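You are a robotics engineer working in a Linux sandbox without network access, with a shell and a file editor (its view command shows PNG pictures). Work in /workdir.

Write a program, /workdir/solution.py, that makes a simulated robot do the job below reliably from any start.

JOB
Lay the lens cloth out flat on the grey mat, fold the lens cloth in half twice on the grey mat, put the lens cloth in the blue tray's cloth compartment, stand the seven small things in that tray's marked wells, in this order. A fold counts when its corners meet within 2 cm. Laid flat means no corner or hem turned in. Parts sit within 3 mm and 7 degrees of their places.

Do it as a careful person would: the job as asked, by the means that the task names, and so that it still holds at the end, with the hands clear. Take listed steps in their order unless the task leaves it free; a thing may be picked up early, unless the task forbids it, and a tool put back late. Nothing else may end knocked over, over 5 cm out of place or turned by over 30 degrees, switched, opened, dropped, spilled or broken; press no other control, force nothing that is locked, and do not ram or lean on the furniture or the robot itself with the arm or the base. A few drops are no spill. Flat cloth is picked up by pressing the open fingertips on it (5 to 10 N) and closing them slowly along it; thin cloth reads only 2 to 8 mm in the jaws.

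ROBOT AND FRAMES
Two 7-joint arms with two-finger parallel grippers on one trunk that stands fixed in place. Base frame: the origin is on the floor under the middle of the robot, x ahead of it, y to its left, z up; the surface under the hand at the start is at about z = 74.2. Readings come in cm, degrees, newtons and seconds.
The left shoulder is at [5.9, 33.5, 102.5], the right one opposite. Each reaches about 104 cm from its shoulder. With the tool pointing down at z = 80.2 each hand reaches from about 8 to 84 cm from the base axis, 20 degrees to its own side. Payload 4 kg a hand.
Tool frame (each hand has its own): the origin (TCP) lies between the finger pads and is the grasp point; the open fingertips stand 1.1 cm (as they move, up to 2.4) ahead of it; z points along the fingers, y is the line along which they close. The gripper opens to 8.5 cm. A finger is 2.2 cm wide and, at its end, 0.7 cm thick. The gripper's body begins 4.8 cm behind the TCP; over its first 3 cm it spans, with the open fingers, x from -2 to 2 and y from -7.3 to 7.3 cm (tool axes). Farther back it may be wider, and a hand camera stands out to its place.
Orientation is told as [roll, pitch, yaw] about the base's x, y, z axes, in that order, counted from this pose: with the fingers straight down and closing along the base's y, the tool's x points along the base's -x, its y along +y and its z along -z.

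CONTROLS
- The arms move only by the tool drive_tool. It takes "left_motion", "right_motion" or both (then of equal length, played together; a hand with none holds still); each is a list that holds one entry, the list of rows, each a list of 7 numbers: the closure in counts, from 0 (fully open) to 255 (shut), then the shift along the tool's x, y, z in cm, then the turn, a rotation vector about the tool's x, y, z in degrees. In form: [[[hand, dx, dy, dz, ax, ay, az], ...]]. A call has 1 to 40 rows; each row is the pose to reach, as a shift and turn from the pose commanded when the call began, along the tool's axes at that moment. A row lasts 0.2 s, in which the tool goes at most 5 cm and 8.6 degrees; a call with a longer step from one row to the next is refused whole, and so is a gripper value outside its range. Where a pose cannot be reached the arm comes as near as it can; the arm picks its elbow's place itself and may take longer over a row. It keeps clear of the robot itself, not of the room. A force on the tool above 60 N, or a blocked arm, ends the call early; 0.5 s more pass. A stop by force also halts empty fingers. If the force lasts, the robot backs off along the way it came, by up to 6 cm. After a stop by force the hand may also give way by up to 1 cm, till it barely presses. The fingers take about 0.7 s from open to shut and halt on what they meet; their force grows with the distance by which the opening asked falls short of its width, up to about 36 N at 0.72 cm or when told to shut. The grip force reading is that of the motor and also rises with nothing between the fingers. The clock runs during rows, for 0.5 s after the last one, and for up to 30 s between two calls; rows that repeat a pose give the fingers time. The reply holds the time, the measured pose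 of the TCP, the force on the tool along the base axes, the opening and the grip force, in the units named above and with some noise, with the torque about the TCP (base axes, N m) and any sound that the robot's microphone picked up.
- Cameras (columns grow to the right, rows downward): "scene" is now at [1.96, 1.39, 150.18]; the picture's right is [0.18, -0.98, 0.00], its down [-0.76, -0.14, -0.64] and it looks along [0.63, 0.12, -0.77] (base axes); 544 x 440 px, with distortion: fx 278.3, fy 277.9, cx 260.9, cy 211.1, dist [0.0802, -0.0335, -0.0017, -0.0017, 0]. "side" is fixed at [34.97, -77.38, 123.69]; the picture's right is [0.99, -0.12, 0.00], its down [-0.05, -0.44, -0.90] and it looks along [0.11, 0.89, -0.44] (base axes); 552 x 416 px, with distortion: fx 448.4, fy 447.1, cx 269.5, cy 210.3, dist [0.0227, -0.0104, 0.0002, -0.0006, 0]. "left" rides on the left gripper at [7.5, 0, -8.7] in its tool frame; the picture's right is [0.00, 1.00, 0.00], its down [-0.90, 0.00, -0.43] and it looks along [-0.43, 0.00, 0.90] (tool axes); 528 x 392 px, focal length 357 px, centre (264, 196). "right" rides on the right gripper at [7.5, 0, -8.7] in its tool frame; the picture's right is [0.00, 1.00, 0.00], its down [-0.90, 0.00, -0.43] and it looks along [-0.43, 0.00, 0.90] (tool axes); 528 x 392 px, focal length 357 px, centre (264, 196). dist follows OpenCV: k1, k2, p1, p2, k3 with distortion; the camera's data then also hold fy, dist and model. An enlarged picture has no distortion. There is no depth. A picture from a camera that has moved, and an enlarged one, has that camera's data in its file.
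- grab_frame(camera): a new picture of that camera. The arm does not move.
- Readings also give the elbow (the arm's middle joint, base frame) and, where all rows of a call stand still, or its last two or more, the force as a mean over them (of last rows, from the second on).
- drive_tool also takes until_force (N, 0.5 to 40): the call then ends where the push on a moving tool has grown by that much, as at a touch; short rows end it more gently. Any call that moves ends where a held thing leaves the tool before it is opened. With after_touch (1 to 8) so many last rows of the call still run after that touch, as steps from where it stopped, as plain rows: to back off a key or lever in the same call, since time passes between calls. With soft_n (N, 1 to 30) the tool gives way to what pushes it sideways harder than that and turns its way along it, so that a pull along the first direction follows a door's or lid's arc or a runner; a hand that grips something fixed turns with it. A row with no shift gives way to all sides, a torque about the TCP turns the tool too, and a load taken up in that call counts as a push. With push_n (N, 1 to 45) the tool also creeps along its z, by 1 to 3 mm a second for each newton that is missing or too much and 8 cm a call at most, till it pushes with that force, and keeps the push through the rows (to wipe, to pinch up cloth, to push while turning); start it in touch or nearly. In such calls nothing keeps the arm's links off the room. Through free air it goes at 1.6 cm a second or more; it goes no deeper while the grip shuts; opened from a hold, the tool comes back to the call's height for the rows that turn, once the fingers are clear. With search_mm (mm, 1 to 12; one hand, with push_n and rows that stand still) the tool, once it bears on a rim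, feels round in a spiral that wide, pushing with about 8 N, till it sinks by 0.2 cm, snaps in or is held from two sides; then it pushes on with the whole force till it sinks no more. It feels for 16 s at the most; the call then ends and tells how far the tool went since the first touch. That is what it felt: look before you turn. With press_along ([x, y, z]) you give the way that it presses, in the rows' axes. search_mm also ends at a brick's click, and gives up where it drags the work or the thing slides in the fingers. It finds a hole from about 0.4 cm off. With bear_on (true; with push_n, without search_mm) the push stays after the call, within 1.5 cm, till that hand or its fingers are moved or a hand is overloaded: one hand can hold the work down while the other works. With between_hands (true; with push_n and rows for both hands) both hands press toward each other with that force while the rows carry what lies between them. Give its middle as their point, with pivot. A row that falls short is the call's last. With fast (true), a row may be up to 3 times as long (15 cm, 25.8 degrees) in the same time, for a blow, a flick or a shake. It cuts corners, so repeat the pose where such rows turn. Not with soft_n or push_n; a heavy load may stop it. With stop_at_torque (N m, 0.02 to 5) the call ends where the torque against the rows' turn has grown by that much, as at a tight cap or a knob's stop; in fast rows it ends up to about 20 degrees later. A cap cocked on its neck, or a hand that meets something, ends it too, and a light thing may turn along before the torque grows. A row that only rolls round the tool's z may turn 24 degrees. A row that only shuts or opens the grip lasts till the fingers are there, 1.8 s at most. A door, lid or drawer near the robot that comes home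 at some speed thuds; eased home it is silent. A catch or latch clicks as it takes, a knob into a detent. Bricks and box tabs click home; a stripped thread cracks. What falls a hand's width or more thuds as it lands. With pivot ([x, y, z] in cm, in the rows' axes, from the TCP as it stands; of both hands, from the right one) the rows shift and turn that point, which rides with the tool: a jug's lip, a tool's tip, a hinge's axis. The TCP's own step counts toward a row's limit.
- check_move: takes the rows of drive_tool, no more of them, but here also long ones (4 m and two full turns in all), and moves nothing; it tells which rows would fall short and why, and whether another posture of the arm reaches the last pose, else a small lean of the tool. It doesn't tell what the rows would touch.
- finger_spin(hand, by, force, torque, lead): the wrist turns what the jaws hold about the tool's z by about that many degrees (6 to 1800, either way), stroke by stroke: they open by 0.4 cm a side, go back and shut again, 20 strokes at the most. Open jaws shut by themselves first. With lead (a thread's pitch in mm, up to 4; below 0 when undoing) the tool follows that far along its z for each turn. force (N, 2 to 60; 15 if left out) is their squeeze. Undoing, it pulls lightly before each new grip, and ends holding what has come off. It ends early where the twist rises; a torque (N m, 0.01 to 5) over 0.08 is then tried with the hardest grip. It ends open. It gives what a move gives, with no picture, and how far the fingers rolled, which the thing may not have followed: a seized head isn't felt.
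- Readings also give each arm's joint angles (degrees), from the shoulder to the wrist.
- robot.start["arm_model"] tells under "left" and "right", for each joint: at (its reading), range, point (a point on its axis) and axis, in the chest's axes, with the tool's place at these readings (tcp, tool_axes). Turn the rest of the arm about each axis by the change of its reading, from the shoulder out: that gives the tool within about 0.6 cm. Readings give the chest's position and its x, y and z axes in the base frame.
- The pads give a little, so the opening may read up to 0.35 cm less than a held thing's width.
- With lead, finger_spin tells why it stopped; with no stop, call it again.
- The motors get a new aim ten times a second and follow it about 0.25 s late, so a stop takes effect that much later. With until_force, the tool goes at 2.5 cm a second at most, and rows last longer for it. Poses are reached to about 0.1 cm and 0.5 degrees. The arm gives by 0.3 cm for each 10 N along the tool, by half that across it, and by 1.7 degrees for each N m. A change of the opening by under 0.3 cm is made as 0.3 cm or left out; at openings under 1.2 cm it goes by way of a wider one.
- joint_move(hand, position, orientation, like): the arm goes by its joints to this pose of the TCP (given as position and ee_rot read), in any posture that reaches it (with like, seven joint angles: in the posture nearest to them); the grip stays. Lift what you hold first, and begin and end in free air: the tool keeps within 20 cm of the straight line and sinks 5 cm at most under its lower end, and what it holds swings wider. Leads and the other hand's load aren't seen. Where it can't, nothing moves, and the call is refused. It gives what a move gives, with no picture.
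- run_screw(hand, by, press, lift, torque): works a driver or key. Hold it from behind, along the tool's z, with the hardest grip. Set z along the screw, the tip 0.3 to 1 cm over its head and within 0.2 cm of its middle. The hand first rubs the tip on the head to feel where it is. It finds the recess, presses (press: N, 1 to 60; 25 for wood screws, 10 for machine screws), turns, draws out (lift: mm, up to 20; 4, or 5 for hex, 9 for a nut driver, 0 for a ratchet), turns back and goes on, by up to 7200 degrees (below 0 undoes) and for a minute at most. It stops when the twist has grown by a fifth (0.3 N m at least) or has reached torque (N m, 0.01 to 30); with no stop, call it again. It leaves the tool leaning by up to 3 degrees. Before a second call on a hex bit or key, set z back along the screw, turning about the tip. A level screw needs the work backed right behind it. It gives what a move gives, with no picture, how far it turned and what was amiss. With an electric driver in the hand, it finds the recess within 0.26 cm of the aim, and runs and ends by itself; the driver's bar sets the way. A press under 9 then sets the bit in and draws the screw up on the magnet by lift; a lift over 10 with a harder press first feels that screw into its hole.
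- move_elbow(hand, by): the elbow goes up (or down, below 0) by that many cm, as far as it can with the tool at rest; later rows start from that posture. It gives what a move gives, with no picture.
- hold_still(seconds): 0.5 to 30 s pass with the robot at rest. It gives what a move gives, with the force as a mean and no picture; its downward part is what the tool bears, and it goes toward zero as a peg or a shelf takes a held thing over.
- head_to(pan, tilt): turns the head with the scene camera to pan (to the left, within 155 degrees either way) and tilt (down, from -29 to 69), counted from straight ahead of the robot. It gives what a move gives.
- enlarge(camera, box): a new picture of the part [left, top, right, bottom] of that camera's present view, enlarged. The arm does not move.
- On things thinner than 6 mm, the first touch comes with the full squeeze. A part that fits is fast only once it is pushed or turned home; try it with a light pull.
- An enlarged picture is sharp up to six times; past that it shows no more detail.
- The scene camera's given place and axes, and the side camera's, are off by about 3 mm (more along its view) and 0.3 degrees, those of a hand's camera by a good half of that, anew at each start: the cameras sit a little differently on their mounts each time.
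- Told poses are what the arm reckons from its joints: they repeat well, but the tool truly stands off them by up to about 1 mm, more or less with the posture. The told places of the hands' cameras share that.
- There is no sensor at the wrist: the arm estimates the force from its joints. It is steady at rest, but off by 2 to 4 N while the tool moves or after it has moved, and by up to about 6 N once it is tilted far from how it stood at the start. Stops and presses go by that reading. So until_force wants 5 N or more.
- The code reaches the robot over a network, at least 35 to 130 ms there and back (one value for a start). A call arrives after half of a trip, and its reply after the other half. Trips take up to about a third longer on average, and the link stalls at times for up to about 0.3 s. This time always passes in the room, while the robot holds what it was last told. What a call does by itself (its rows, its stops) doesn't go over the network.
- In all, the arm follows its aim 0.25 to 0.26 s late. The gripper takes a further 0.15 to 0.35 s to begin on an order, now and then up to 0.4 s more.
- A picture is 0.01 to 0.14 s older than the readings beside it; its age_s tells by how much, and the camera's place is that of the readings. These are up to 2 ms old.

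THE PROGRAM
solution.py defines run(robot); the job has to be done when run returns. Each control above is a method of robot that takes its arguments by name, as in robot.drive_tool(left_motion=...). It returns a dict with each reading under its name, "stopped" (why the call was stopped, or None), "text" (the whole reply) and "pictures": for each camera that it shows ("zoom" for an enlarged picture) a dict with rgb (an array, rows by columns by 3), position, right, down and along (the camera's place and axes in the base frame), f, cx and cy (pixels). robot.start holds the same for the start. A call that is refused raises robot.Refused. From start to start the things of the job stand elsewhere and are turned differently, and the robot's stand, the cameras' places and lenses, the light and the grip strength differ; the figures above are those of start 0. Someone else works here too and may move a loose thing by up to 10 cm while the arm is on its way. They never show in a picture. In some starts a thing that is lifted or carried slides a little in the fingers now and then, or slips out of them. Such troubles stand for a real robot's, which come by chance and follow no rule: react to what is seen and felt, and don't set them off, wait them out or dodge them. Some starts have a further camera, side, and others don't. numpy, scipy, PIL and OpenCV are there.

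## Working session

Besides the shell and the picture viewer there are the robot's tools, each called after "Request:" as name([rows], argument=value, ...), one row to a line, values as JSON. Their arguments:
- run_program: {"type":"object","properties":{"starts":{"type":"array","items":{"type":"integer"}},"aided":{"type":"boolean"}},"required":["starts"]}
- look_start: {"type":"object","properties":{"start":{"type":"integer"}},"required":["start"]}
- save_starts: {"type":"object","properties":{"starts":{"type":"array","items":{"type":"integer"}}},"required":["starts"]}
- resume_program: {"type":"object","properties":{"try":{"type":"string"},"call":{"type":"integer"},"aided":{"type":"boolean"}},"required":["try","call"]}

Start 0 reads:
t: 0.0
left_position: [48.24, 58.32, 103.45]
left_ee_rot: [0.0, 0.0, 0.0]
left_ft_force: [0.0, 0.0, 0.0]
left_moment: [0.0, 0.0, 0.0]
left_grip_width: 8.53
left_grasp_force: 0.1
left_joint angles: [-9.9, 27.9, 35.2, 76.0, -15.9, 81.0, -135.6]
left_elbow: [25.61, 37.11, 139.5]
right_position: [37.53, 3.27, 100.34]
right_ee_rot: [0.1, 0.0, 0.0]
right_ft_force: [0.0, 0.0, 0.0]
right_moment: [0.0, 0.0, 0.0]
right_grip_width: 8.53
right_grasp_force: 0.1
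right_joint angles: [48.6, 25.3, -0.4, 81.8, 0.2, 72.8, 131.0]
right_elbow: [18.3, -19.9, 140.5]
chest position: [0.01, 0.0, 102.49]
chest axes: [[1.0, 0.0, 0.0], [0.0, 1.0, 0.0], [0.0, 0.0, 1.0]]
head pan, tilt: [10.4, 50.2]
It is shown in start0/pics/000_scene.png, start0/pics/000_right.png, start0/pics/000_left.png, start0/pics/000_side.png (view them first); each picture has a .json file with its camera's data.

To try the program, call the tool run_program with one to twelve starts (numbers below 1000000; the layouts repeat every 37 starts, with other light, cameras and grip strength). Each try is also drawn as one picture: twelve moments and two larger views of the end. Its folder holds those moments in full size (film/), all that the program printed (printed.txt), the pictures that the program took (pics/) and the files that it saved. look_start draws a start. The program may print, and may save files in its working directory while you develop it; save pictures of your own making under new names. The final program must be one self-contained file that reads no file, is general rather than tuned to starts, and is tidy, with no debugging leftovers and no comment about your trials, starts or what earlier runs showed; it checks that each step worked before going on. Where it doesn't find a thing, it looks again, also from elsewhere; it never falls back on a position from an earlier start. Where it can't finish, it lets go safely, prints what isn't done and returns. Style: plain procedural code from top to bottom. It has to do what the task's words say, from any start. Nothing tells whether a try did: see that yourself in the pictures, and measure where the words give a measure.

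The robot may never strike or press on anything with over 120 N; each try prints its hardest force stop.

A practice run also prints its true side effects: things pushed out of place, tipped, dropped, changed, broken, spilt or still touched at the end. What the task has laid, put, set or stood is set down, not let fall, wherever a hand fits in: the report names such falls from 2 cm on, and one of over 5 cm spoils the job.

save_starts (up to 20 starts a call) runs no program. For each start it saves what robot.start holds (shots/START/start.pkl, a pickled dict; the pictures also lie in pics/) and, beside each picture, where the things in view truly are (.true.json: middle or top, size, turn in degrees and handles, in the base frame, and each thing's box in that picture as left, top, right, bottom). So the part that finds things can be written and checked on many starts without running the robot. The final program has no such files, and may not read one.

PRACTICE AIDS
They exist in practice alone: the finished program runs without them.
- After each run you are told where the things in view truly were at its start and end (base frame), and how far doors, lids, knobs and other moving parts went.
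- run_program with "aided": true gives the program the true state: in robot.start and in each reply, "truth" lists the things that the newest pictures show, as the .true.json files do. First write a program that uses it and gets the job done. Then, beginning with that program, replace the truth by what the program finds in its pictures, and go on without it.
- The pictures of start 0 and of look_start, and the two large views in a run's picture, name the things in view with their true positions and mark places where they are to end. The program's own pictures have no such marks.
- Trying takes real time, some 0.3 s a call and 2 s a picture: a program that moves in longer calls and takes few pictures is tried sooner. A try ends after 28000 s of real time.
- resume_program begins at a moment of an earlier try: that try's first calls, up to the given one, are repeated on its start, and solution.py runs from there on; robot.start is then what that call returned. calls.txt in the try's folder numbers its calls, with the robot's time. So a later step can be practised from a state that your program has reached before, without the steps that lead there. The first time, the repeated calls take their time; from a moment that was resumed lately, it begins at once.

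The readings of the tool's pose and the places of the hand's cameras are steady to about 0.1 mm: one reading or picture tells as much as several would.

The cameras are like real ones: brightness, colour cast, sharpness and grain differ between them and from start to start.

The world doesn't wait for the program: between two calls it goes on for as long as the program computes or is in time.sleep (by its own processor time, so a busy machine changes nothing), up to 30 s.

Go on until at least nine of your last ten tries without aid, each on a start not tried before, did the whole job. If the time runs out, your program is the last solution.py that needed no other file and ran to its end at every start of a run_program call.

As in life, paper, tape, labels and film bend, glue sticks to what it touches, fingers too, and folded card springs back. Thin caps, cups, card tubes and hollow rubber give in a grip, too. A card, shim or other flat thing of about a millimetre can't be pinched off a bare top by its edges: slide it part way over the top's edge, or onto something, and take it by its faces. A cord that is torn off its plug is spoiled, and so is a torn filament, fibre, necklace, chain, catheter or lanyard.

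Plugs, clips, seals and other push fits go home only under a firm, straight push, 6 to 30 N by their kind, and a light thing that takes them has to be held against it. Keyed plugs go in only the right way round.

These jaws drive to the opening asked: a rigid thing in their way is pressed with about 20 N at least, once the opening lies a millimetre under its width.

```bash
cd /workdir; ls -laR . | head -50; for f in start0/pics/*.json; do echo $f; cat $f; echo; done; nproc; free -g; python3 -c "import cv2, scipy, numpy, PIL; print(cv2.__version__, scipy.__version__, numpy.__version__, PIL.__version__)"; python3 --version
```

```text
.:
total 16
drwxr-xr-x  4 agent agent 4096 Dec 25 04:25 .
drwxr-xr-x 22 root  root  4096 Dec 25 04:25 ..
drwxr-xr-x  2 agent agent 4096 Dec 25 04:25 pics
drwxr-xr-x  3 agent agent 4096 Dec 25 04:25 start0

./pics:
total 8
drwxr-xr-x 2 agent agent 4096 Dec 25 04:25 .
drwxr-xr-x 4 agent agent 4096 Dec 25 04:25 ..

./start0:
total 12
drwxr-xr-x 3 agent agent 4096 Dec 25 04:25 .
drwxr-xr-x 4 agent agent 4096 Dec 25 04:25 ..
drwxr-xr-x 2 agent agent 4096 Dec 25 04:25 pics

./start0/pics:
total 1156
drwxr-xr-x 2 agent agent   4096 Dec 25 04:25 .
drwxr-xr-x 3 agent agent   4096 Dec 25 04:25 ..
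-rw-r--r-- 1 agent agent    193 Jan  1  1970 000_left.json
-rw-r--r-- 1 agent agent 296252 Jan  1  1970 000_left.png
-rw-r--r-- 1 agent agent    188 Jan  1  1970 000_right.json
-rw-r--r-- 1 agent agent 197420 Jan  1  1970 000_right.png
-rw-r--r-- 1 agent agent    273 Jan  1  1970 000_scene.json
-rw-r--r-- 1 agent agent 361666 Jan  1  1970 000_scene.png
-rw-r--r-- 1 agent agent    275 Jan  1  1970 000_side.json
-rw-r--r-- 1 agent agent 293717 Jan  1  1970 000_side.png
start0/pics/000_left.json
{"position": [40.81, 58.36, 112.11], "right": [-0.0001, 1.0, 0.001], "down": [0.9027, -0.0004, 0.4303], "along": [0.4303, 0.0009, -0.9027], "f": 356.7, "cx": 264.0, "cy": 196.0, "age_s": 0.044}
start0/pics/000_right.json
{"position": [30.02, 3.23, 109.06], "right": [-0.0001, 1.0, 0.002], "down": [0.9028, -0.0008, 0.43], "along": [0.43, 0.0019, -0.9028], "f": 356.7, "cx": 264.0, "cy": 196.0, "age_s": 0.048}
start0/pics/000_scene.json
{"position": [1.96, 1.39, 150.18], "right": [0.1805, -0.9836, 0.0], "down": [-0.7552, -0.1386, -0.6407], "along": [0.6302, 0.1157, -0.7678], "f": 278.3, "cx": 260.9, "cy": 211.1, "fy": 277.9, "dist": [0.0802, -0.0335, -0.0017, -0.0017, 0], "model": "radial", "age_s": 0.03}
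start0/pics/000_side.json
{"position": [34.97, -77.38, 123.69], "right": [0.993, -0.1179, 0.0], "down": [-0.0524, -0.4413, -0.8958], "along": [0.1056, 0.8896, -0.4444], "f": 448.4, "cx": 269.5, "cy": 210.3, "fy": 447.1, "dist": [0.0227, -0.0104, 0.0002, -0.0006, 0], "model": "radial", "age_s": 0.065}
2
               total        used        free      shared  buff/cache   available
Mem:               3           0           3           0           0           3
Swap:              0           0           0
4.12.0 1.16.1 2.3.5 12.3.0
Python 3.13.15
```

View /workdir/start0/pics/000_scene.png

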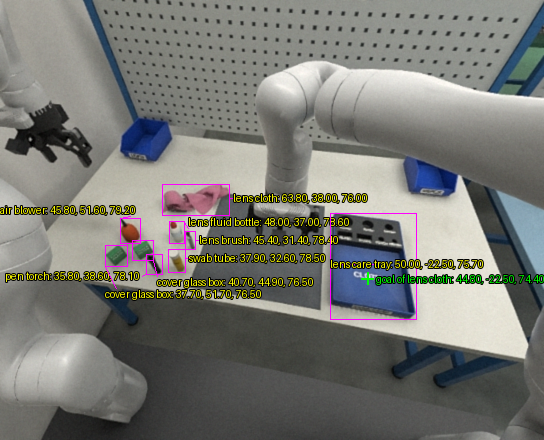

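View /workdir/start0/pics/000_right.png

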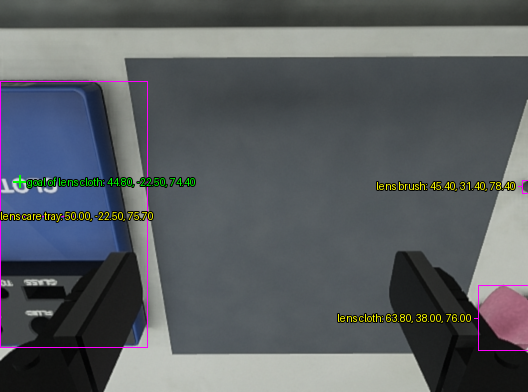

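View /workdir/start0/pics/000_left.png

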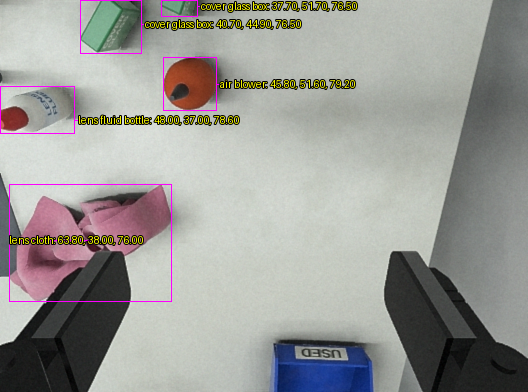

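View /workdir/start0/pics/000_side.png

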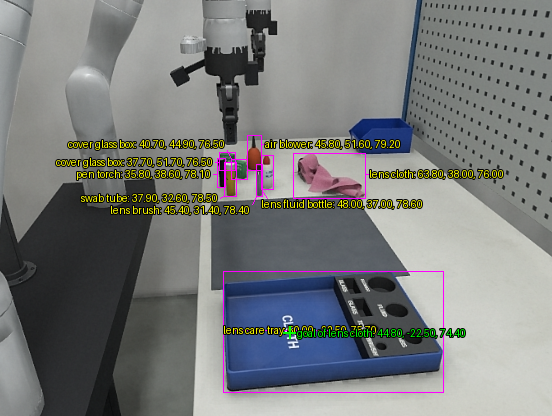

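Request:
save_starts(starts=[0,1,2,3,4,5,6,7,8,9,10,11,12,13,14,15,16,17,18,19])

```text
shots/0: start.pkl, pics/000_scene.true.json, pics/000_right.true.json, pics/000_left.true.json, pics/000_side.true.json
shots/1: start.pkl, pics/000_scene.true.json, pics/000_right.true.json, pics/000_left.true.json, pics/000_side.true.json
shots/2: start.pkl, pics/000_scene.true.json, pics/000_right.true.json, pics/000_left.true.json, pics/000_side.true.json
shots/3: start.pkl, pics/000_scene.true.json, pics/000_right.true.json, pics/000_left.true.json, pics/000_side.true.json
shots/4: start.pkl, pics/000_scene.true.json, pics/000_right.true.json, pics/000_left.true.json, pics/000_side.true.json
shots/5: start.pkl, pics/000_scene.true.json, pics/000_right.true.json, pics/000_left.true.json, pics/000_side.true.json
shots/6: start.pkl, pics/000_scene.true.json, pics/000_right.true.json, pics/000_left.true.json, pics/000_side.true.json
shots/7: start.pkl, pics/000_scene.true.json, pics/000_right.true.json, pics/000_left.true.json, pics/000_side.true.json
shots/8: start.pkl, pics/000_scene.true.json, pics/000_right.true.json, pics/000_left.true.json, pics/000_side.true.json
shots/9: start.pkl, pics/000_scene.true.json, pics/000_right.true.json, pics/000_left.true.json, pics/000_side.true.json
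shots/10: start.pkl, pics/000_scene.true.json, pics/000_right.true.json, pics/000_left.true.json, pics/000_side.true.json
shots/11: start.pkl, pics/000_scene.true.json, pics/000_right.true.json, pics/000_left.true.json, pics/000_side.true.json
shots/12: start.pkl, pics/000_scene.true.json, pics/000_right.true.json, pics/000_left.true.json, pics/000_side.true.json
shots/13: start.pkl, pics/000_scene.true.json, pics/000_right.true.json, pics/000_left.true.json, pics/000_side.true.json
shots/14: start.pkl, pics/000_scene.true.json, pics/000_right.true.json, pics/000_left.true.json, pics/000_side.true.json
shots/15: start.pkl, pics/000_scene.true.json, pics/000_right.true.json, pics/000_left.true.json, pics/000_side.true.json
shots/16: start.pkl, pics/000_scene.true.json, pics/000_right.true.json, pics/000_left.true.json, pics/000_side.true.json
shots/17: start.pkl, pics/000_scene.true.json, pics/000_right.true.json, pics/000_left.true.json, pics/000_side.true.json
shots/18: start.pkl, pics/000_scene.true.json, pics/000_right.true.json, pics/000_left.true.json, pics/000_side.true.json
shots/19: start.pkl, pics/000_scene.true.json, pics/000_right.true.json, pics/000_left.true.json, pics/000_side.true.json
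```

Request:
save_starts(starts=[20,21,22,23,24,25,26,27,28,29,30,31,32,33,34,35,36])

```text
shots/20: start.pkl, pics/000_scene.true.json, pics/000_right.true.json, pics/000_left.true.json, pics/000_side.true.json
shots/21: start.pkl, pics/000_scene.true.json, pics/000_right.true.json, pics/000_left.true.json, pics/000_side.true.json
shots/22: start.pkl, pics/000_scene.true.json, pics/000_right.true.json, pics/000_left.true.json, pics/000_side.true.json
shots/23: start.pkl, pics/000_scene.true.json, pics/000_right.true.json, pics/000_left.true.json, pics/000_side.true.json
shots/24: start.pkl, pics/000_scene.true.json, pics/000_right.true.json, pics/000_left.true.json, pics/000_side.true.json
shots/25: start.pkl, pics/000_scene.true.json, pics/000_right.true.json, pics/000_left.true.json, pics/000_side.true.json
shots/26: start.pkl, pics/000_scene.true.json, pics/000_right.true.json, pics/000_left.true.json, pics/000_side.true.json
shots/27: start.pkl, pics/000_scene.true.json, pics/000_right.true.json, pics/000_left.true.json, pics/000_side.true.json
shots/28: start.pkl, pics/000_scene.true.json, pics/000_right.true.json, pics/000_left.true.json, pics/000_side.true.json
shots/29: start.pkl, pics/000_scene.true.json, pics/000_right.true.json, pics/000_left.true.json, pics/000_side.true.json
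shots/30: start.pkl, pics/000_scene.true.json, pics/000_right.true.json, pics/000_left.true.json, pics/000_side.true.json
shots/31: start.pkl, pics/000_scene.true.json, pics/000_right.true.json, pics/000_left.true.json, pics/000_side.true.json
shots/32: start.pkl, pics/000_scene.true.json, pics/000_right.true.json, pics/000_left.true.json, pics/000_side.true.json
shots/33: start.pkl, pics/000_scene.true.json, pics/000_right.true.json, pics/000_left.true.json, pics/000_side.true.json
shots/34: start.pkl, pics/000_scene.true.json, pics/000_right.true.json, pics/000_left.true.json, pics/000_side.true.json
shots/35: start.pkl, pics/000_scene.true.json, pics/000_right.true.json, pics/000_left.true.json, pics/000_side.true.json
shots/36: start.pkl, pics/000_scene.true.json, pics/000_right.true.json, pics/000_left.true.json, pics/000_side.true.json
```

```bash
cd /workdir; ls -R shots/0; cat shots/0/pics/000_scene.true.json; python3 -c "
import pickle
d=pickle.load(open('shots/0/start.pkl','rb'))
for k,v in d.items():
    if k=='pictures':
        for c,p in v.items(): print(c,{a:(b if a!='rgb' else b.shape) for a,b in p.items()})
    else: print(k,repr(v))
"
```

```text
shots/0:
pics
start.pkl

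shots/0/pics:
000_left.json
000_left.png
000_left.true.json
000_right.json
000_right.png
000_right.true.json
000_scene.json
000_scene.png
000_scene.true.json
000_side.json
000_side.png
000_side.true.json
{"time_s": 0.0, "things": [{"name": "lens cloth", "centre": [63.8, 38.0, 76.0], "corners": [[73.3, 27.6, 74.4], [61.4, 47.3, 74.2], [57.3, 46.6, 74.1], [70.0, 25.7, 74.8]], "top_z": 80.7, "own_corners": [[57.3, 46.6, 74.1], [63.3, 41.2, 74.1], [70.9, 26.2, 74.2], [58.8, 32.6, 74.1]], "lies_open": 0.21, "box": [162, 184, 229, 215]}, {"name": "grey mat", "top": [51.5, 9.5, 74.2], "size": [38.0, 38.0], "yaw": -90.0}, {"name": "blue tray's cloth compartment", "top": [44.8, -22.5, 74.4], "size": [19.8, 19.4], "yaw": -90.0}, {"name": "air blower", "centre": [45.8, 51.6, 79.2], "size": [4.5, 4.5, 10.4], "yaw": 19.0, "tilt": 0, "foot_top_z": [74.0, 84.4], "box": [120, 218, 140, 243]}, {"name": "lens fluid bottle", "centre": [48.0, 37.0, 78.6], "size": [3.3, 3.3, 9.2], "yaw": 124.0, "tilt": 0, "foot_top_z": [74.0, 83.2], "box": [169, 221, 184, 243]}, {"name": "swab tube", "centre": [37.9, 32.6, 78.5], "size": [2.6, 2.6, 9.0], "yaw": -2.0, "tilt": 0, "foot_top_z": [74.0, 83.0], "box": [168, 249, 185, 272]}, {"name": "pen torch", "centre": [35.8, 38.6, 78.1], "size": [2.0, 2.0, 8.2], "yaw": -118.0, "tilt": 0, "foot_top_z": [74.0, 82.2], "box": [146, 254, 162, 274]}, {"name": "lens brush", "centre": [45.4, 31.4, 78.4], "size": [1.4, 1.4, 8.8], "yaw": -97.0, "tilt": 0, "foot_top_z": [74.0, 82.8], "box": [185, 231, 195, 249]}, {"name": "cover glass box", "centre": [40.7, 44.9, 76.5], "size": [4.4, 1.8, 5.0], "yaw": 140.0, "tilt": 0, "foot_top_z": [74.0, 79.0], "box": [132, 240, 153, 260]}, {"name": "cover glass box", "centre": [37.7, 51.7, 76.5], "size": [4.4, 1.8, 5.0], "yaw": 155.0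, "tilt": 0, "foot_top_z": [74.0, 79.0], "box": [105, 245, 127, 266]}, {"name": "lens care tray", "centre": [50.0, -22.5, 75.7], "size": [20.8, 30.8, 3.4], "yaw": -90.0, "tilt": 0, "foot_top_z": [74.0, 77.4], "box": [330, 213, 416, 319]}]}stopped None
text 't: 0.0\nleft_position: [48.24, 58.32, 103.45]\nleft_ee_rot: [0.0, 0.0, 0.0]\nleft_ft_force: [0.0, 0.0, 0.0]\nleft_moment: [0.0, 0.0, 0.0]\nleft_grip_width: 8.53\nleft_grasp_force: 0.1\nleft_joint angles: [-9.9, 27.9, 35.2, 76.0, -15.9, 81.0, -135.6]\nleft_elbow: [25.61, 37.11, 139.5]\nright_position: [37.53, 3.27, 100.34]\nright_ee_rot: [0.1, 0.0, 0.0]\nright_ft_force: [0.0, 0.0, 0.0]\nright_moment: [0.0, 0.0, 0.0]\nright_grip_width: 8.53\nright_grasp_force: 0.1\nright_joint angles: [48.6, 25.3, -0.4, 81.8, 0.2, 72.8, 131.0]\nright_elbow: [18.3, -19.9, 140.5]\nchest position: [0.01, 0.0, 102.49]\nchest axes: [[1.0, 0.0, 0.0], [0.0, 1.0, 0.0], [0.0, 0.0, 1.0]]\nhead pan, tilt: [10.4, 50.2]'
t 0.0
left_position [48.24, 58.32, 103.45]
left_ee_rot [0.0, 0.0, 0.0]
left_ft_force [0.0, 0.0, 0.0]
left_moment [0.0, 0.0, 0.0]
left_grip_width 8.53
left_grasp_force 0.1
left_joint angles [-9.9, 27.9, 35.2, 76.0, -15.9, 81.0, -135.6]
left_elbow [25.61, 37.11, 139.5]
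right_position [37.53, 3.27, 100.34]
right_ee_rot [0.1, 0.0, 0.0]
right_ft_force [0.0, 0.0, 0.0]
right_moment [0.0, 0.0, 0.0]
right_grip_width 8.53
right_grasp_force 0.1
right_joint angles [48.6, 25.3, -0.4, 81.8, 0.2, 72.8, 131.0]
right_elbow [18.3, -19.9, 140.5]
chest position [0.01, 0.0, 102.49]
chest axes [[1.0, 0.0, 0.0], [0.0, 1.0, 0.0], [0.0, 0.0, 1.0]]
head pan, tilt [10.4, 50.2]
scene {'position': array([  1.96,   1.39, 150.18]), 'right': array([ 0.1805, -0.9836,  0.    ]), 'down': array([-0.7552, -0.1386, -0.6407]), 'along': array([ 0.6302,  0.1157, -0.7678]), 'f': 278.3, 'cx': 260.9, 'cy': 211.1, 'fy': 277.9, 'dist': array([ 0.0802, -0.0335, -0.0017, -0.0017,  0.    ]), 'model': 'radial', 'age_s': 0.03, 'rgb': (440, 544, 3)}
right {'position': array([ 30.02,   3.23, 109.06]), 'right': array([-1.e-04,  1.e+00,  2.e-03]), 'down': array([ 9.028e-01, -8.000e-04,  4.300e-01]), 'along': array([ 0.43  ,  0.0019, -0.9028]), 'f': 356.7, 'cx': 264.0, 'cy': 196.0, 'age_s': 0.048, 'rgb': (392, 528, 3)}
left {'position': array([ 40.81,  58.36, 112.11]), 'right': array([-1.e-04,  1.e+00,  1.e-03]), 'down': array([ 9.027e-01, -4.000e-04,  4.303e-01]), 'along': array([ 4.303e-01,  9.000e-04, -9.027e-01]), 'f': 356.7, 'cx': 264.0, 'cy': 196.0, 'age_s': 0.044, 'rgb': (392, 528, 3)}
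side {'position': array([ 34.97, -77.38, 123.69]), 'right': array([ 0.993 , -0.1179,  0.    ]), 'down': array([-0.0524, -0.4413, -0.8958]), 'along': array([ 0.1056,  0.8896, -0.4444]), 'f': 448.4, 'cx': 269.5, 'cy': 210.3, 'fy': 447.1, 'dist': array([ 0.0227, -0.0104,  0.0002, -0.0006,  0.    ]), 'model': 'radial', 'age_s': 0.065, 'rgb': (416, 552, 3)}
arm_model {'left': {'at': [-9.89, 27.87, 35.2, 75.98, -15.86, 80.96, -135.64], 'range': [[-175.0, 175.0], [-126.0, 126.0], [-175.0, 175.0], [2.0, 145.0], [-175.0, 175.0], [-117.0, 117.0], [-175.0, 175.0]], 'point': [[6.0, 33.0, -12.84], [5.91, 33.53, 0.0], [15.49, 35.85, 18.6], [25.59, 37.08, 37.02], [40.71, 51.02, 33.59], [48.2, 58.32, 31.93], [48.23, 58.31, 15.18]], 'axis': [[0.0, 0.0, -1.0], [-0.1717, 0.9852, 0.0], [0.4606, 0.0803, 0.884], [-0.6422, 0.7176, 0.2695], [0.706, 0.6907, -0.1566], [-0.6993, 0.7148, -0.0004], [0.0007, 0.0001, -1.0]], 'slides': [False, False, False, False, False, False, False], 'tcp': [48.24, 58.31, 0.98], 'tool_axes': [[-1.0, -0.0003, -0.0007], [-0.0003, 1.0, 0.0001], [0.0007, 0.0001, -1.0]]}, 'right': {'at': [48.56, 25.3, -0.43, 81.83, 0.16, 72.8, 131.01], 'range': [[-175.0, 175.0], [-126.0, 126.0], [-175.0, 175.0], [2.0, 145.0], [-175.0, 175.0], [-117.0, 117.0], [-175.0, 175.0]], 'point': [[6.0, -33.0, -12.84], [6.4, -33.36, 0.0], [12.83, -27.04, 19.02], [18.3, -19.88, 38.04], [30.89, -4.43, 31.9], [37.51, 3.23, 28.78], [37.51, 3.26, 12.04]], 'axis': [[0.0, 0.0, 1.0], [-0.7497, 0.6618, 0.0], [-0.2828, -0.3204, -0.9041], [-0.7542, 0.6567, 0.0032], [-0.6268, -0.7213, 0.2946], [-0.7547, 0.6561, 0.0005], [-0.0004, -0.0012, 1.0]], 'slides': [False, False, False, False, False, False, False], 'tcp': [37.51, 3.28, -2.17], 'tool_axes': [[-1.0, -0.0001, -0.0004], [-0.0001, 1.0, 0.0012], [0.0004, 0.0012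, -1.0]]}}
```

```bash
cd /workdir; cat > summ.py <<'E'
import json,pickle,glob
for s in range(37):
    d=pickle.load(open(f'shots/{s}/start.pkl','rb'))
    T={}
    for f in glob.glob(f'shots/{s}/pics/*.true.json'):
        for t in json.load(open(f))['things']:
            T[(t['name'],tuple(t.get('centre',t.get('top',[]))))]=t
    print('==',s,list(d['pictures']),d['left_position'],d['right_position'],d['chest position'],d['head pan, tilt'], d['pictures']['scene']['rgb'].shape, d['pictures']['scene']['f'], d['pictures']['left']['f'])
    for (n,c),t in sorted(T.items()):
        print('   ',n,c,t.get('size'),t.get('yaw'),t.get('lies_open',''),t.get('top_z',''), t.get('own_corners',''))
E
python3 summ.py | head -230
```

```text
== 0 ['scene', 'right', 'left', 'side'] [48.24, 58.32, 103.45] [37.53, 3.27, 100.34] [0.01, 0.0, 102.49] [10.4, 50.2] (440, 544, 3) 278.3 356.7
    air blower (45.8, 51.6, 79.2) [4.5, 4.5, 10.4] 19.0   
    blue tray's cloth compartment (44.8, -22.5, 74.4) [19.8, 19.4] -90.0   
    cover glass box (37.7, 51.7, 76.5) [4.4, 1.8, 5.0] 155.0   
    cover glass box (40.7, 44.9, 76.5) [4.4, 1.8, 5.0] 140.0   
    grey mat (51.5, 9.5, 74.2) [38.0, 38.0] -90.0   
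    lens brush (45.4, 31.4, 78.4) [1.4, 1.4, 8.8] -97.0   
    lens care tray (50.0, -22.5, 75.7) [20.8, 30.8, 3.4] -90.0   
    lens cloth (63.8, 38.0, 76.0) None None 0.21 80.7 [[57.3, 46.6, 74.1], [63.3, 41.2, 74.1], [70.9, 26.2, 74.2], [58.8, 32.6, 74.1]]
    lens fluid bottle (48.0, 37.0, 78.6) [3.3, 3.3, 9.2] 124.0   
    pen torch (35.8, 38.6, 78.1) [2.0, 2.0, 8.2] -118.0   
    swab tube (37.9, 32.6, 78.5) [2.6, 2.6, 9.0] -2.0   
== 1 ['scene', 'right', 'left', 'side'] [49.62, 47.66, 106.79] [45.59, -5.81, 100.73] [-0.0, 0.0, 102.49] [11.8, 50.8] (440, 544, 3) 238.2 356.7
    air blower (44.8, 44.6, 79.2) [4.5, 4.5, 10.4] 153.0   
    blue tray's cloth compartment (44.8, -32.5, 74.4) [19.8, 19.4] -90.0   
    cover glass box (34.0, 55.2, 76.5) [4.4, 1.8, 5.0] -167.0   
    cover glass box (47.7, 28.1, 76.5) [4.4, 1.8, 5.0] 91.0   
    grey mat (51.5, -0.5, 74.2) [38.0, 38.0] -90.0   
    lens brush (44.9, 22.9, 78.4) [1.4, 1.4, 8.8] -77.0   
    lens care tray (50.0, -32.5, 75.7) [20.8, 30.8, 3.4] -90.0   
    lens cloth (61.7, 30.7, 75.9) None None 0.22 80.8 [[56.8, 39.4, 74.1], [63.6, 32.3, 74.1], [69.9, 18.5, 74.1], [58.0, 32.7, 77.2]]
    lens fluid bottle (55.9, 47.2, 78.6) [3.3, 3.3, 9.2] -7.0   
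    pen torch (33.8, 24.5, 78.1) [2.0, 2.0, 8.2] -73.0   
    swab tube (37.8, 26.2, 78.5) [2.6, 2.6, 9.0] 90.0   
== 2 ['scene', 'right', 'left', 'side'] [49.54, 43.57, 108.03] [37.54, -1.93, 109.19] [-0.0, 0.01, 102.47] [11.7, 64.5] (440, 544, 3) 271.9 356.7
    air blower (39.8, 57.4, 79.2) [4.5, 4.5, 10.4] 147.0   
    blue tray's cloth compartment (44.8, -27.5, 74.4) [19.8, 19.4] -90.0   
    cover glass box (36.2, 27.2, 76.5) [4.4, 1.8, 5.0] 161.0   
    cover glass box (48.8, 46.9, 76.5) [4.4, 1.8, 5.0] -33.0   
    grey mat (51.5, 4.5, 74.2) [38.0, 38.0] -90.0   
    lens brush (41.9, 32.4, 78.4) [1.4, 1.4, 8.8] -48.0   
    lens cloth (59.5, 36.3, 76.1) None None 0.2 80.3 [[58.2, 44.8, 74.1], [62.6, 37.1, 74.1], [66.2, 25.4, 74.1], [58.7, 39.1, 79.3]]
    lens fluid bottle (46.9, 29.8, 78.6) [3.3, 3.3, 9.2] -62.0   
    pen torch (33.9, 31.7, 78.1) [2.0, 2.0, 8.2] -85.0   
    swab tube (44.4, 39.3, 78.5) [2.6, 2.6, 9.0] -86.0   
== 3 ['scene', 'right', 'left', 'side'] [49.55, 31.96, 106.9] [45.02, -9.19, 109.38] [-0.01, 0.01, 102.47] [-3.5, 55.3] (440, 544, 3) 266.3 356.7
    air blower (49.9, 32.1, 79.2) [4.5, 4.5, 10.4] -85.0   
    blue tray's cloth compartment (44.8, -37.5, 74.4) [19.8, 19.4] -90.0   
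    cover glass box (37.0, 38.6, 76.5) [4.4, 1.8, 5.0] 97.0   
    cover glass box (48.1, 17.1, 76.5) [4.4, 1.8, 5.0] -14.0   
    grey mat (51.5, -5.5, 74.2) [38.0, 38.0] -90.0   
    lens brush (44.2, 23.0, 78.4) [1.4, 1.4, 8.8] -74.0   
    lens cloth (67.0, 28.2, 75.9) None None 0.2 80.4 [[61.4, 36.9, 74.1], [68.5, 30.5, 74.1], [72.9, 15.4, 74.1], [63.7, 25.0, 76.2]]
    lens fluid bottle (42.6, 27.9, 78.6) [3.3, 3.3, 9.2] -23.0   
    pen torch (35.2, 23.0, 78.1) [2.0, 2.0, 8.2] -118.0   
    swab tube (37.2, 18.6, 78.5) [2.6, 2.6, 9.0] -102.0   
== 4 ['scene', 'right', 'left', 'side'] [44.49, 31.25, 108.56] [53.23, -11.04, 100.34] [0.0, -0.01, 102.48] [-1.7, 59.8] (440, 544, 3) 231.2 356.7
    air blower (42.2, 33.8, 79.2) [4.5, 4.5, 10.4] -4.0   
    blue tray's cloth compartment (39.8, -37.5, 74.4) [19.8, 19.4] -90.0   
    cover glass box (33.9, 35.5, 76.5) [4.4, 1.8, 5.0] -69.0   
    cover glass box (34.9, 25.2, 76.5) [4.4, 1.8, 5.0] 63.0   
    grey mat (46.5, -5.5, 74.2) [38.0, 38.0] -90.0   
    lens brush (32.3, 17.8, 78.4) [1.4, 1.4, 8.8] -106.0   
    lens care tray (45.0, -37.5, 75.7) [20.8, 30.8, 3.4] -90.0   
    lens cloth (58.7, 30.2, 76.1) None None 0.19 80.8 [[59.6, 39.4, 74.1], [61.4, 31.6, 74.4], [57.6, 16.1, 74.1], [54.1, 29.5, 74.1]]
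    lens fluid bottle (33.9, 42.0, 78.6) [3.3, 3.3, 9.2] -33.0   
    pen torch (28.0, 18.2, 78.1) [2.0, 2.0, 8.2] -78.0   
    swab tube (44.9, 18.6, 78.5) [2.6, 2.6, 9.0] -117.0   
== 5 ['scene', 'right', 'left', 'side'] [39.79, 41.9, 98.82] [40.87, -47.57, 108.12] [0.01, 0.01, 102.48] [-44.7, 44.0] (440, 544, 3) 246.0 356.7
    air blower (78.3, -24.0, 79.2) [4.5, 4.5, 10.4] -152.0   
    blue tray's cloth compartment (19.3, -79.4, 74.4) [19.8, 19.4] -135.0   
    cover glass box (62.6, -30.4, 76.5) [4.4, 1.8, 5.0] -137.0   
    cover glass box (75.1, -12.6, 76.5) [4.4, 1.8, 5.0] -46.0   
    grey mat (46.7, -61.5, 74.2) [38.0, 38.0] -135.0   
    lens brush (65.1, -40.7, 78.4) [1.4, 1.4, 8.8] -129.0   
    lens cloth (73.7, -49.4, 76.0) None None 0.2 80.3 [[77.0, -41.5, 74.1], [75.5, -50.1, 74.1], [71.5, -62.9, 74.3], [68.9, -49.2, 75.4]]
    lens fluid bottle (72.7, -18.2, 78.6) [3.3, 3.3, 9.2] 168.0   
    pen torch (51.4, -31.6, 78.1) [2.0, 2.0, 8.2] -141.0   
    swab tube (64.2, -23.4, 78.5) [2.6, 2.6, 9.0] -42.0   
== 6 ['scene', 'right', 'left', 'side'] [52.42, 27.18, 104.59] [48.9, -23.77, 99.45] [-0.01, -0.0, 102.48] [-3.2, 60.1] (440, 544, 3) 245.1 356.7
    air blower (48.5, 37.4, 79.2) [4.5, 4.5, 10.4] -154.0   
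    blue tray's cloth compartment (54.8, -47.5, 74.4) [19.8, 19.4] -90.0   
    cover glass box (46.9, 17.4, 76.5) [4.4, 1.8, 5.0] 51.0   
    cover glass box (59.4, 29.1, 76.5) [4.4, 1.8, 5.0] -157.0   
    grey mat (61.5, -15.5, 74.2) [38.0, 38.0] -90.0   
    lens brush (58.0, 10.6, 78.4) [1.4, 1.4, 8.8] -112.0   
    lens care tray (60.0, -47.5, 75.7) [20.8, 30.8, 3.4] -90.0   
    lens cloth (71.9, 15.4, 75.6) None None 0.2 79.7 [[66.6, 22.5, 74.1], [73.5, 17.1, 74.1], [80.7, 5.2, 74.1], [70.6, 16.3, 76.9]]
    lens fluid bottle (53.5, 20.0, 78.6) [3.3, 3.3, 9.2] 158.0   
    pen torch (44.6, 8.8, 78.1) [2.0, 2.0, 8.2] -119.0   
    swab tube (53.9, 11.9, 78.5) [2.6, 2.6, 9.0] 113.0   
== 7 ['scene', 'right', 'left', 'side'] [53.7, 25.32, 98.56] [53.01, -12.1, 100.53] [-0.01, -0.0, 102.49] [-3.7, 48.7] (440, 544, 3) 271.9 356.7
    air blower (53.8, 32.8, 79.2) [4.5, 4.5, 10.4] -156.0   
    blue tray's cloth compartment (49.8, -42.5, 74.4) [19.8, 19.4] -90.0   
    cover glass box (40.6, 21.4, 76.5) [4.4, 1.8, 5.0] 101.0   
    cover glass box (54.5, 18.3, 76.5) [4.4, 1.8, 5.0] 27.0   
    grey mat (56.5, -10.5, 74.2) [38.0, 38.0] -90.0   
    lens brush (45.1, 11.8, 78.4) [1.4, 1.4, 8.8] -71.0   
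    lens care tray (55.0, -42.5, 75.7) [20.8, 30.8, 3.4] -90.0   
    lens cloth (65.7, 24.0, 76.2) None None 0.21 80.1 [[64.5, 32.8, 74.1], [69.0, 26.8, 74.1], [72.4, 12.1, 74.1], [63.7, 27.9, 78.8]]
    lens fluid bottle (54.1, 41.6, 78.6) [3.3, 3.3, 9.2] -14.0   
    pen torch (40.8, 12.5, 78.1) [2.0, 2.0, 8.2] -115.0   
    swab tube (48.7, 18.0, 78.5) [2.6, 2.6, 9.0] 109.0   
== 8 ['scene', 'right', 'left', 'side'] [47.07, 57.57, 108.52] [37.58, 1.21, 104.15] [0.01, 0.01, 102.47] [18.2, 56.0] (440, 544, 3) 272.7 356.7
    air blower (45.0, 41.5, 79.2) [4.5, 4.5, 10.4] -116.0   
    blue tray's cloth compartment (44.8, -22.5, 74.4) [19.8, 19.4] -90.0   
    cover glass box (32.2, 45.1, 76.5) [4.4, 1.8, 5.0] 56.0   
    cover glass box (46.4, 33.5, 76.5) [4.4, 1.8, 5.0] 26.0   
    grey mat (51.5, 9.5, 74.2) [38.0, 38.0] -90.0   
    lens brush (40.0, 31.8, 78.4) [1.4, 1.4, 8.8] -74.0   
    lens care tray (50.0, -22.5, 75.7) [20.8, 30.8, 3.4] -90.0   
    lens cloth (63.8, 38.0, 75.7) None None 0.23 80.1 [[58.8, 47.6, 74.1], [65.6, 41.7, 74.1], [70.0, 25.2, 74.4], [72.3, 36.7, 74.1]]
    lens fluid bottle (37.8, 50.3, 78.6) [3.3, 3.3, 9.2] 168.0   
    pen torch (38.1, 39.6, 78.1) [2.0, 2.0, 8.2] -69.0   
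    swab tube (37.3, 64.9, 78.5) [2.6, 2.6, 9.0] -61.0   
== 9 ['scene', 'right', 'left', 'side'] [48.99, 23.54, 99.55] [43.59, -14.74, 109.43] [-0.01, 0.01, 102.49] [-7.9, 50.3] (440, 544, 3) 249.7 356.7
    air blower (66.2, 33.9, 79.2) [4.5, 4.5, 10.4] -101.0   
    blue tray's cloth compartment (54.8, -47.5, 74.4) [19.8, 19.4] -90.0   
    cover glass box (49.9, 22.9, 76.5) [4.4, 1.8, 5.0] 85.0   
    cover glass box (52.9, 31.0, 76.5) [4.4, 1.8, 5.0] -164.0   
    grey mat (61.5, -15.5, 74.2) [38.0, 38.0] -90.0   
    lens brush (51.8, 7.1, 78.4) [1.4, 1.4, 8.8] -67.0   
    lens cloth (68.7, 18.6, 75.6) None None 0.2 79.1 [[68.4, 25.8, 74.1], [70.8, 19.6, 74.1], [71.9, 5.1, 74.1], [64.8, 16.4, 74.8]]
    lens fluid bottle (51.5, 14.0, 78.6) [3.3, 3.3, 9.2] -3.0   
    pen torch (44.6, 13.5, 78.1) [2.0, 2.0, 8.2] -115.0   
    swab tube (57.7, 8.5, 78.5) [2.6, 2.6, 9.0] 165.0   
== 10 ['scene', 'right', 'left', 'side'] [44.77, 30.76, 108.93] [44.6, -11.13, 104.37] [-0.0, 0.0, 102.49] [-0.9, 53.9] (440, 544, 3) 236.1 356.7
    air blower (39.9, 34.9, 79.2) [4.5, 4.5, 10.4] 151.0   
    blue tray's cloth compartment (49.8, -37.5, 74.4) [19.8, 19.4] -90.0   
    cover glass box (40.2, 24.5, 76.5) [4.4, 1.8, 5.0] 96.0   
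    cover glass box (48.4, 31.2, 76.5) [4.4, 1.8, 5.0] 109.0   
    grey mat (56.5, -5.5, 74.2) [38.0, 38.0] -90.0   
    lens brush (54.9, 20.6, 78.4) [1.4, 1.4, 8.8] -54.0   
    lens care tray (55.0, -37.5, 75.7) [20.8, 30.8, 3.4] -90.0   
    lens cloth (68.9, 27.2, 76.0) None None 0.18 79.5 [[66.9, 34.8, 74.1], [71.5, 27.8, 74.1], [76.1, 16.6, 74.1], [65.8, 24.8, 76.1]]
    lens fluid bottle (47.6, 40.2, 78.6) [3.3, 3.3, 9.2] 99.0   
    pen torch (40.6, 19.0, 78.1) [2.0, 2.0, 8.2] -119.0   
    swab tube (53.3, 39.2, 78.5) [2.6, 2.6, 9.0] -136.0   
== 11 ['scene', 'right', 'left', 'side'] [52.76, 33.9, 101.65] [50.8, -19.31, 102.17] [-0.0, -0.01, 102.48] [-5.9, 66.7] (440, 544, 3) 250.3 356.7
    air blower (43.4, 32.1, 79.2) [4.5, 4.5, 10.4] 158.0   
    bench bin (85.0, 46.0, 78.2) [13.0, 18.0, 8.5] -93.0   
    blue tray's cloth compartment (39.8, -42.5, 74.4) [19.8, 19.4] -90.0   
    cover glass box (33.3, 32.0, 76.5) [4.4, 1.8, 5.0] 109.0   
    cover glass box (33.5, 18.7, 76.5) [4.4, 1.8, 5.0] -144.0   
    grey mat (46.5, -10.5, 74.2) [38.0, 38.0] -90.0   
    lens brush (39.8, 11.4, 78.4) [1.4, 1.4, 8.8] -90.0   
    lens care tray (45.0, -42.5, 75.7) [20.8, 30.8, 3.4] -90.0   
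    lens cloth (58.2, 19.1, 75.7) None None 0.24 80.6 [[53.8, 27.1, 74.1], [59.8, 20.8, 74.1], [65.2, 6.4, 74.3], [50.8, 14.9, 74.1]]
    lens fluid bottle (39.7, 23.5, 78.6) [3.3, 3.3, 9.2] 78.0   
    pen torch (30.6, 13.3, 78.1) [2.0, 2.0, 8.2] -103.0   
    swab tube (44.9, 13.5, 78.5) [2.6, 2.6, 9.0] 149.0   
== 12 ['scene', 'right', 'left', 'side'] [55.08, 40.33, 100.13] [53.39, -9.89, 100.53] [0.01, 0.0, 102.48] [-0.5, 57.0] (440, 544, 3) 249.1 356.7
    air blower (55.3, 43.8, 79.2) [4.5, 4.5, 10.4] 93.0   
    bench bin (90.0, 51.0, 78.2) [13.0, 18.0, 8.5] -93.0   
    blue tray's cloth compartment (44.8, -37.5, 74.4) [19.8, 19.4] -90.0   
    cover glass box (35.6, 22.8, 76.5) [4.4, 1.8, 5.0] 38.0   
    cover glass box (42.4, 38.8, 76.5) [4.4, 1.8, 5.0] -125.0   
    grey mat (51.5, -5.5, 74.2) [38.0, 38.0] -90.0   
    lens brush (42.5, 17.3, 78.4) [1.4, 1.4, 8.8] -89.0   
    lens care tray (50.0, -37.5, 75.7) [20.8, 30.8, 3.4] -90.0   
    lens cloth (59.3, 25.7, 75.7) None None 0.24 79.9 [[57.9, 33.6, 74.1], [63.1, 25.5, 75.6], [65.4, 13.1, 74.3], [52.7, 23.6, 74.1]]
    lens fluid bottle (36.0, 33.9, 78.6) [3.3, 3.3, 9.2] 97.0   
    pen torch (42.8, 24.3, 78.1) [2.0, 2.0, 8.2] -104.0   
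    swab tube (48.9, 22.1, 78.5) [2.6, 2.6, 9.0] -1.0   
== 13 ['scene', 'right', 'left', 'side'] [51.84, 16.44, 101.05] [45.21, -30.22, 108.62] [0.0, 0.01, 102.48] [-18.1, 59.1] (440, 544, 3) 278.3 356.7
    air blower (49.5, 12.9, 79.2) [4.5, 4.5, 10.4] 113.0   
    blue tray's cloth compartment (44.8, -57.5, 74.4) [19.8, 19.4] -90.0   
    cover glass box (33.9, -2.2, 76.5) [4.4, 1.8, 5.0] -66.0   
    cover glass box (41.9, 22.0, 76.5) [4.4, 1.8, 5.0] 45.0   
    grey mat (51.5, -25.5, 74.2) [38.0, 38.0] -90.0   
    lens brush (49.7, -2.0, 78.4) [1.4, 1.4, 8.8] -58.0   
    lens care tray (50.0, -57.5, 75.7) [20.8, 30.8, 3.4] -90.0   
    lens cloth (54.5, 2.5, 75.7) None None 0.21 79.5 [[54.9, 10.6, 74.1], [57.7, 1.9, 75.3], [55.9, -11.0, 74.3], [59.7, -3.8, 74.1]]
    lens fluid bottle (34.7, 18.4, 78.6) [3.3, 3.3, 9.2] 114.0   
    pen torch (41.5, 3.3, 78.1) [2.0, 2.0, 8.2] -108.0   
    swab tube (41.1, 7.6, 78.5) [2.6, 2.6, 9.0] 12.0   
== 14 ['scene', 'right', 'left', 'side'] [49.2, 23.09, 104.15] [44.25, -12.52, 105.23] [-0.01, -0.01, 102.48] [-5.7, 68.3] (440, 544, 3) 249.9 356.7
    air blower (43.3, 22.5, 79.2) [4.5, 4.5, 10.4] -104.0   
    blue tray's cloth compartment (39.8, -42.5, 74.4) [19.8, 19.4] -90.0   
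    cover glass box (31.4, 41.8, 76.5) [4.4, 1.8, 5.0] -167.0   
    cover glass box (34.1, 30.4, 76.5) [4.4, 1.8, 5.0] 76.0   
    grey mat (46.5, -10.5, 74.2) [38.0, 38.0] -90.0   
    lens brush (37.4, 14.8, 78.4) [1.4, 1.4, 8.8] -92.0   
    lens care tray (45.0, -42.5, 75.7) [20.8, 30.8, 3.4] -90.0   
    lens cloth (58.3, 24.3, 76.0) None None 0.19 80.0 [[58.4, 31.6, 74.1], [59.7, 23.4, 74.2], [58.2, 11.1, 74.1], [53.9, 23.4, 75.5]]
    lens fluid bottle (43.7, 13.1, 78.6) [3.3, 3.3, 9.2] 36.0   
    pen torch (32.6, 13.2, 78.1) [2.0, 2.0, 8.2] -50.0   
    swab tube (28.9, 25.9, 78.5) [2.6, 2.6, 9.0] 34.0   
== 15 ['scene', 'right', 'left', 'side'] [43.86, 46.72, 109.39] [37.62, -0.27, 102.28] [-0.01, 0.01, 102.5] [9.2, 53.6] (440, 544, 3) 258.6 356.7
    air blower (39.4, 35.0, 79.2) [4.5, 4.5, 10.4] -58.0   
    blue tray's cloth compartment (44.8, -27.5, 74.4) [19.8, 19.4] -90.0   
    cover glass box (43.0, 41.5, 76.5) [4.4, 1.8, 5.0] 19.0   
    cover glass box (52.4, 58.3, 76.5) [4.4, 1.8, 5.0] 8.0   
    grey mat (51.5, 4.5, 74.2) [38.0, 38.0] -90.0   
    lens brush (45.5, 29.1, 78.4) [1.4, 1.4, 8.8] -76.0   
    lens care tray (50.0, -27.5, 75.7) [20.8, 30.8, 3.4] -90.0   
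    lens cloth (63.9, 35.3, 76.1) None None 0.19 80.7 [[61.2, 45.4, 74.1], [63.4, 36.3, 74.1], [67.4, 22.4, 74.3], [60.7, 32.5, 75.5]]
    lens fluid bottle (40.0, 50.5, 78.6) [3.3, 3.3, 9.2] 107.0   
    pen torch (46.1, 35.2, 78.1) [2.0, 2.0, 8.2] -96.0   
    swab tube (49.1, 53.1, 78.5) [2.6, 2.6, 9.0] -72.0   
== 16 ['scene', 'right', 'left', 'side'] [51.37, 54.94, 100.0] [37.56, -2.03, 104.43] [0.0, -0.0, 102.48] [14.1, 62.4] (440, 544, 3) 240.5 356.7
    air blower (48.4, 51.1, 79.2) [4.5, 4.5, 10.4] 44.0   
    bench bin (80.0, 61.0, 78.2) [13.0, 18.0, 8.5] -93.0   
    blue tray's cloth compartment (34.8, -27.5, 74.4) [19.8, 19.4] -90.0   
    cover glass box (30.4, 38.9, 76.5) [4.4, 1.8, 5.0] 121.0   
    cover glass box (39.3, 31.5, 76.5) [4.4, 1.8, 5.0] -83.0   
    grey mat (41.5, 4.5, 74.2) [38.0, 38.0] -90.0   
    lens brush (35.5, 29.7, 78.4) [1.4, 1.4, 8.8] -60.0   
    lens care tray (40.0, -27.5, 75.7) [20.8, 30.8, 3.4] -90.0   
    lens cloth (51.0, 35.7, 76.0) None None 0.2 80.2 [[49.6, 45.0, 74.1], [53.1, 37.7, 74.1], [55.9, 21.9, 74.3], [46.9, 39.2, 76.9]]
    lens fluid bottle (29.2, 53.0, 78.6) [3.3, 3.3, 9.2] 93.0   
    pen torch (26.0, 33.2, 78.1) [2.0, 2.0, 8.2] -105.0   
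    swab tube (24.3, 27.1, 78.5) [2.6, 2.6, 9.0] -132.0   
== 17 ['scene', 'right', 'left', 'side'] [52.38, 54.01, 102.73] [37.6, 2.39, 105.47] [-0.0, -0.01, 102.47] [11.8, 61.1] (440, 544, 3) 243.5 356.7
    air blower (30.4, 43.9, 79.2) [4.5, 4.5, 10.4] 24.0   
    bench bin (80.0, 61.0, 78.2) [13.0, 18.0, 8.5] -93.0   
    blue tray's cloth compartment (34.8, -27.5, 74.4) [19.8, 19.4] -90.0   
    cover glass box (24.9, 55.5, 76.5) [4.4, 1.8, 5.0] -109.0   
    cover glass box (29.8, 36.8, 76.5) [4.4, 1.8, 5.0] -20.0   
    grey mat (41.5, 4.5, 74.2) [38.0, 38.0] -90.0   
    lens brush (36.3, 26.7, 78.4) [1.4, 1.4, 8.8] -115.0   
    lens care tray (40.0, -27.5, 75.7) [20.8, 30.8, 3.4] -90.0   
    lens cloth (52.5, 32.0, 76.2) None None 0.21 80.6 [[48.0, 39.3, 74.1], [52.5, 32.2, 74.1], [61.1, 21.1, 74.3], [47.6, 27.8, 74.1]]
    lens fluid bottle (36.1, 31.9, 78.6) [3.3, 3.3, 9.2] 145.0   
    pen torch (25.5, 29.1, 78.1) [2.0, 2.0, 8.2] -85.0   
    swab tube (24.5, 24.7, 78.5) [2.6, 2.6, 9.0] 94.0   
== 18 ['scene', 'right', 'left', 'side'] [55.94, 38.32, 98.88] [52.93, -12.24, 100.93] [0.0, 0.01, 102.47] [1.4, 68.8] (440, 544, 3) 230.1 356.7
    air blower (39.3, 38.5, 79.2) [4.5, 4.5, 10.4] -82.0   
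    bench bin (80.0, 46.0, 78.2) [13.0, 18.0, 8.5] -93.0   
    blue tray's cloth compartment (34.8, -42.5, 74.4) [19.8, 19.4] -90.0   
    cover glass box (25.6, 24.9, 76.5) [4.4, 1.8, 5.0] -62.0   
    cover glass box (28.5, 36.3, 76.5) [4.4, 1.8, 5.0] 37.0   
    grey mat (41.5, -10.5, 74.2) [38.0, 38.0] -90.0   
    lens brush (33.2, 14.1, 78.4) [1.4, 1.4, 8.8] -63.0   
    lens care tray (40.0, -42.5, 75.7) [20.8, 30.8, 3.4] -90.0   
    lens cloth (50.8, 23.6, 75.7) None None 0.26 80.1 [[48.3, 31.5, 74.1], [53.7, 23.8, 74.1], [58.2, 12.5, 74.1], [43.3, 13.5, 74.1]]
    lens fluid bottle (32.7, 25.8, 78.6) [3.3, 3.3, 9.2] -125.0   
    pen torch (26.4, 13.6, 78.1) [2.0, 2.0, 8.2] -102.0   
    swab tube (35.0, 20.2, 78.5) [2.6, 2.6, 9.0] 80.0   
== 19 ['scene', 'right', 'left', 'side'] [36.01, 53.26, 99.54] [37.09, 6.18, 98.78] [-0.02, 0.0, 102.47] [10.3, 62.6] (440, 544, 3) 257.3 356.7Traceback (most recent call last):
  File "/workdir/summ.py", line 8, in <module>
    print('==',s,list(d['pictures']),d['left_position'],d['right_position'],d['chest position'],d['head pan, tilt'], d['pictures']['scene']['rgb'].shape, d['pictures']['scene']['f'], d['pictures']['left']['f'])
    ~~~~~^^^^^^^^^^^^^^^^^^^^^^^^^^^^^^^^^^^^^^^^^^^^^^^^^^^^^^^^^^^^^^^^^^^^^^^^^^^^^^^^^^^^^^^^^^^^^^^^^^^^^^^^^^^^^^^^^^^^^^^^^^^^^^^^^^^^^^^^^^^^^^^^^^^^^^^^^^^^^^^^^^^^^^^^^^^^^^^^^^^^^^^^^^^^^^^^^^^^^^^^^
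BrokenPipeError: [Errno 32] Broken pipe
```

```bash
cd /workdir; python3 -c "
import pickle,numpy as np,cv2
from PIL import Image
for k in range(0,37,12):
    ims=[]
    for s in range(k,k+12):
        if s<37:
            d=pickle.load(open(f'shots/{s}/start.pkl','rb')); im=d['pictures']['scene']['rgb'].copy()
            im=cv2.resize(im,(544,440))
            cv2.putText(im,str(s),(10,30),0,1,(255,0,0),2)
        else: im=np.zeros((440,544,3),np.uint8)
        ims.append(im)
    Image.fromarray(np.vstack([np.hstack(ims[i:i+4]) for i in (0,4,8)])).save(f'/tmp/m{k}.png')
"
```

```text
(no output)
```

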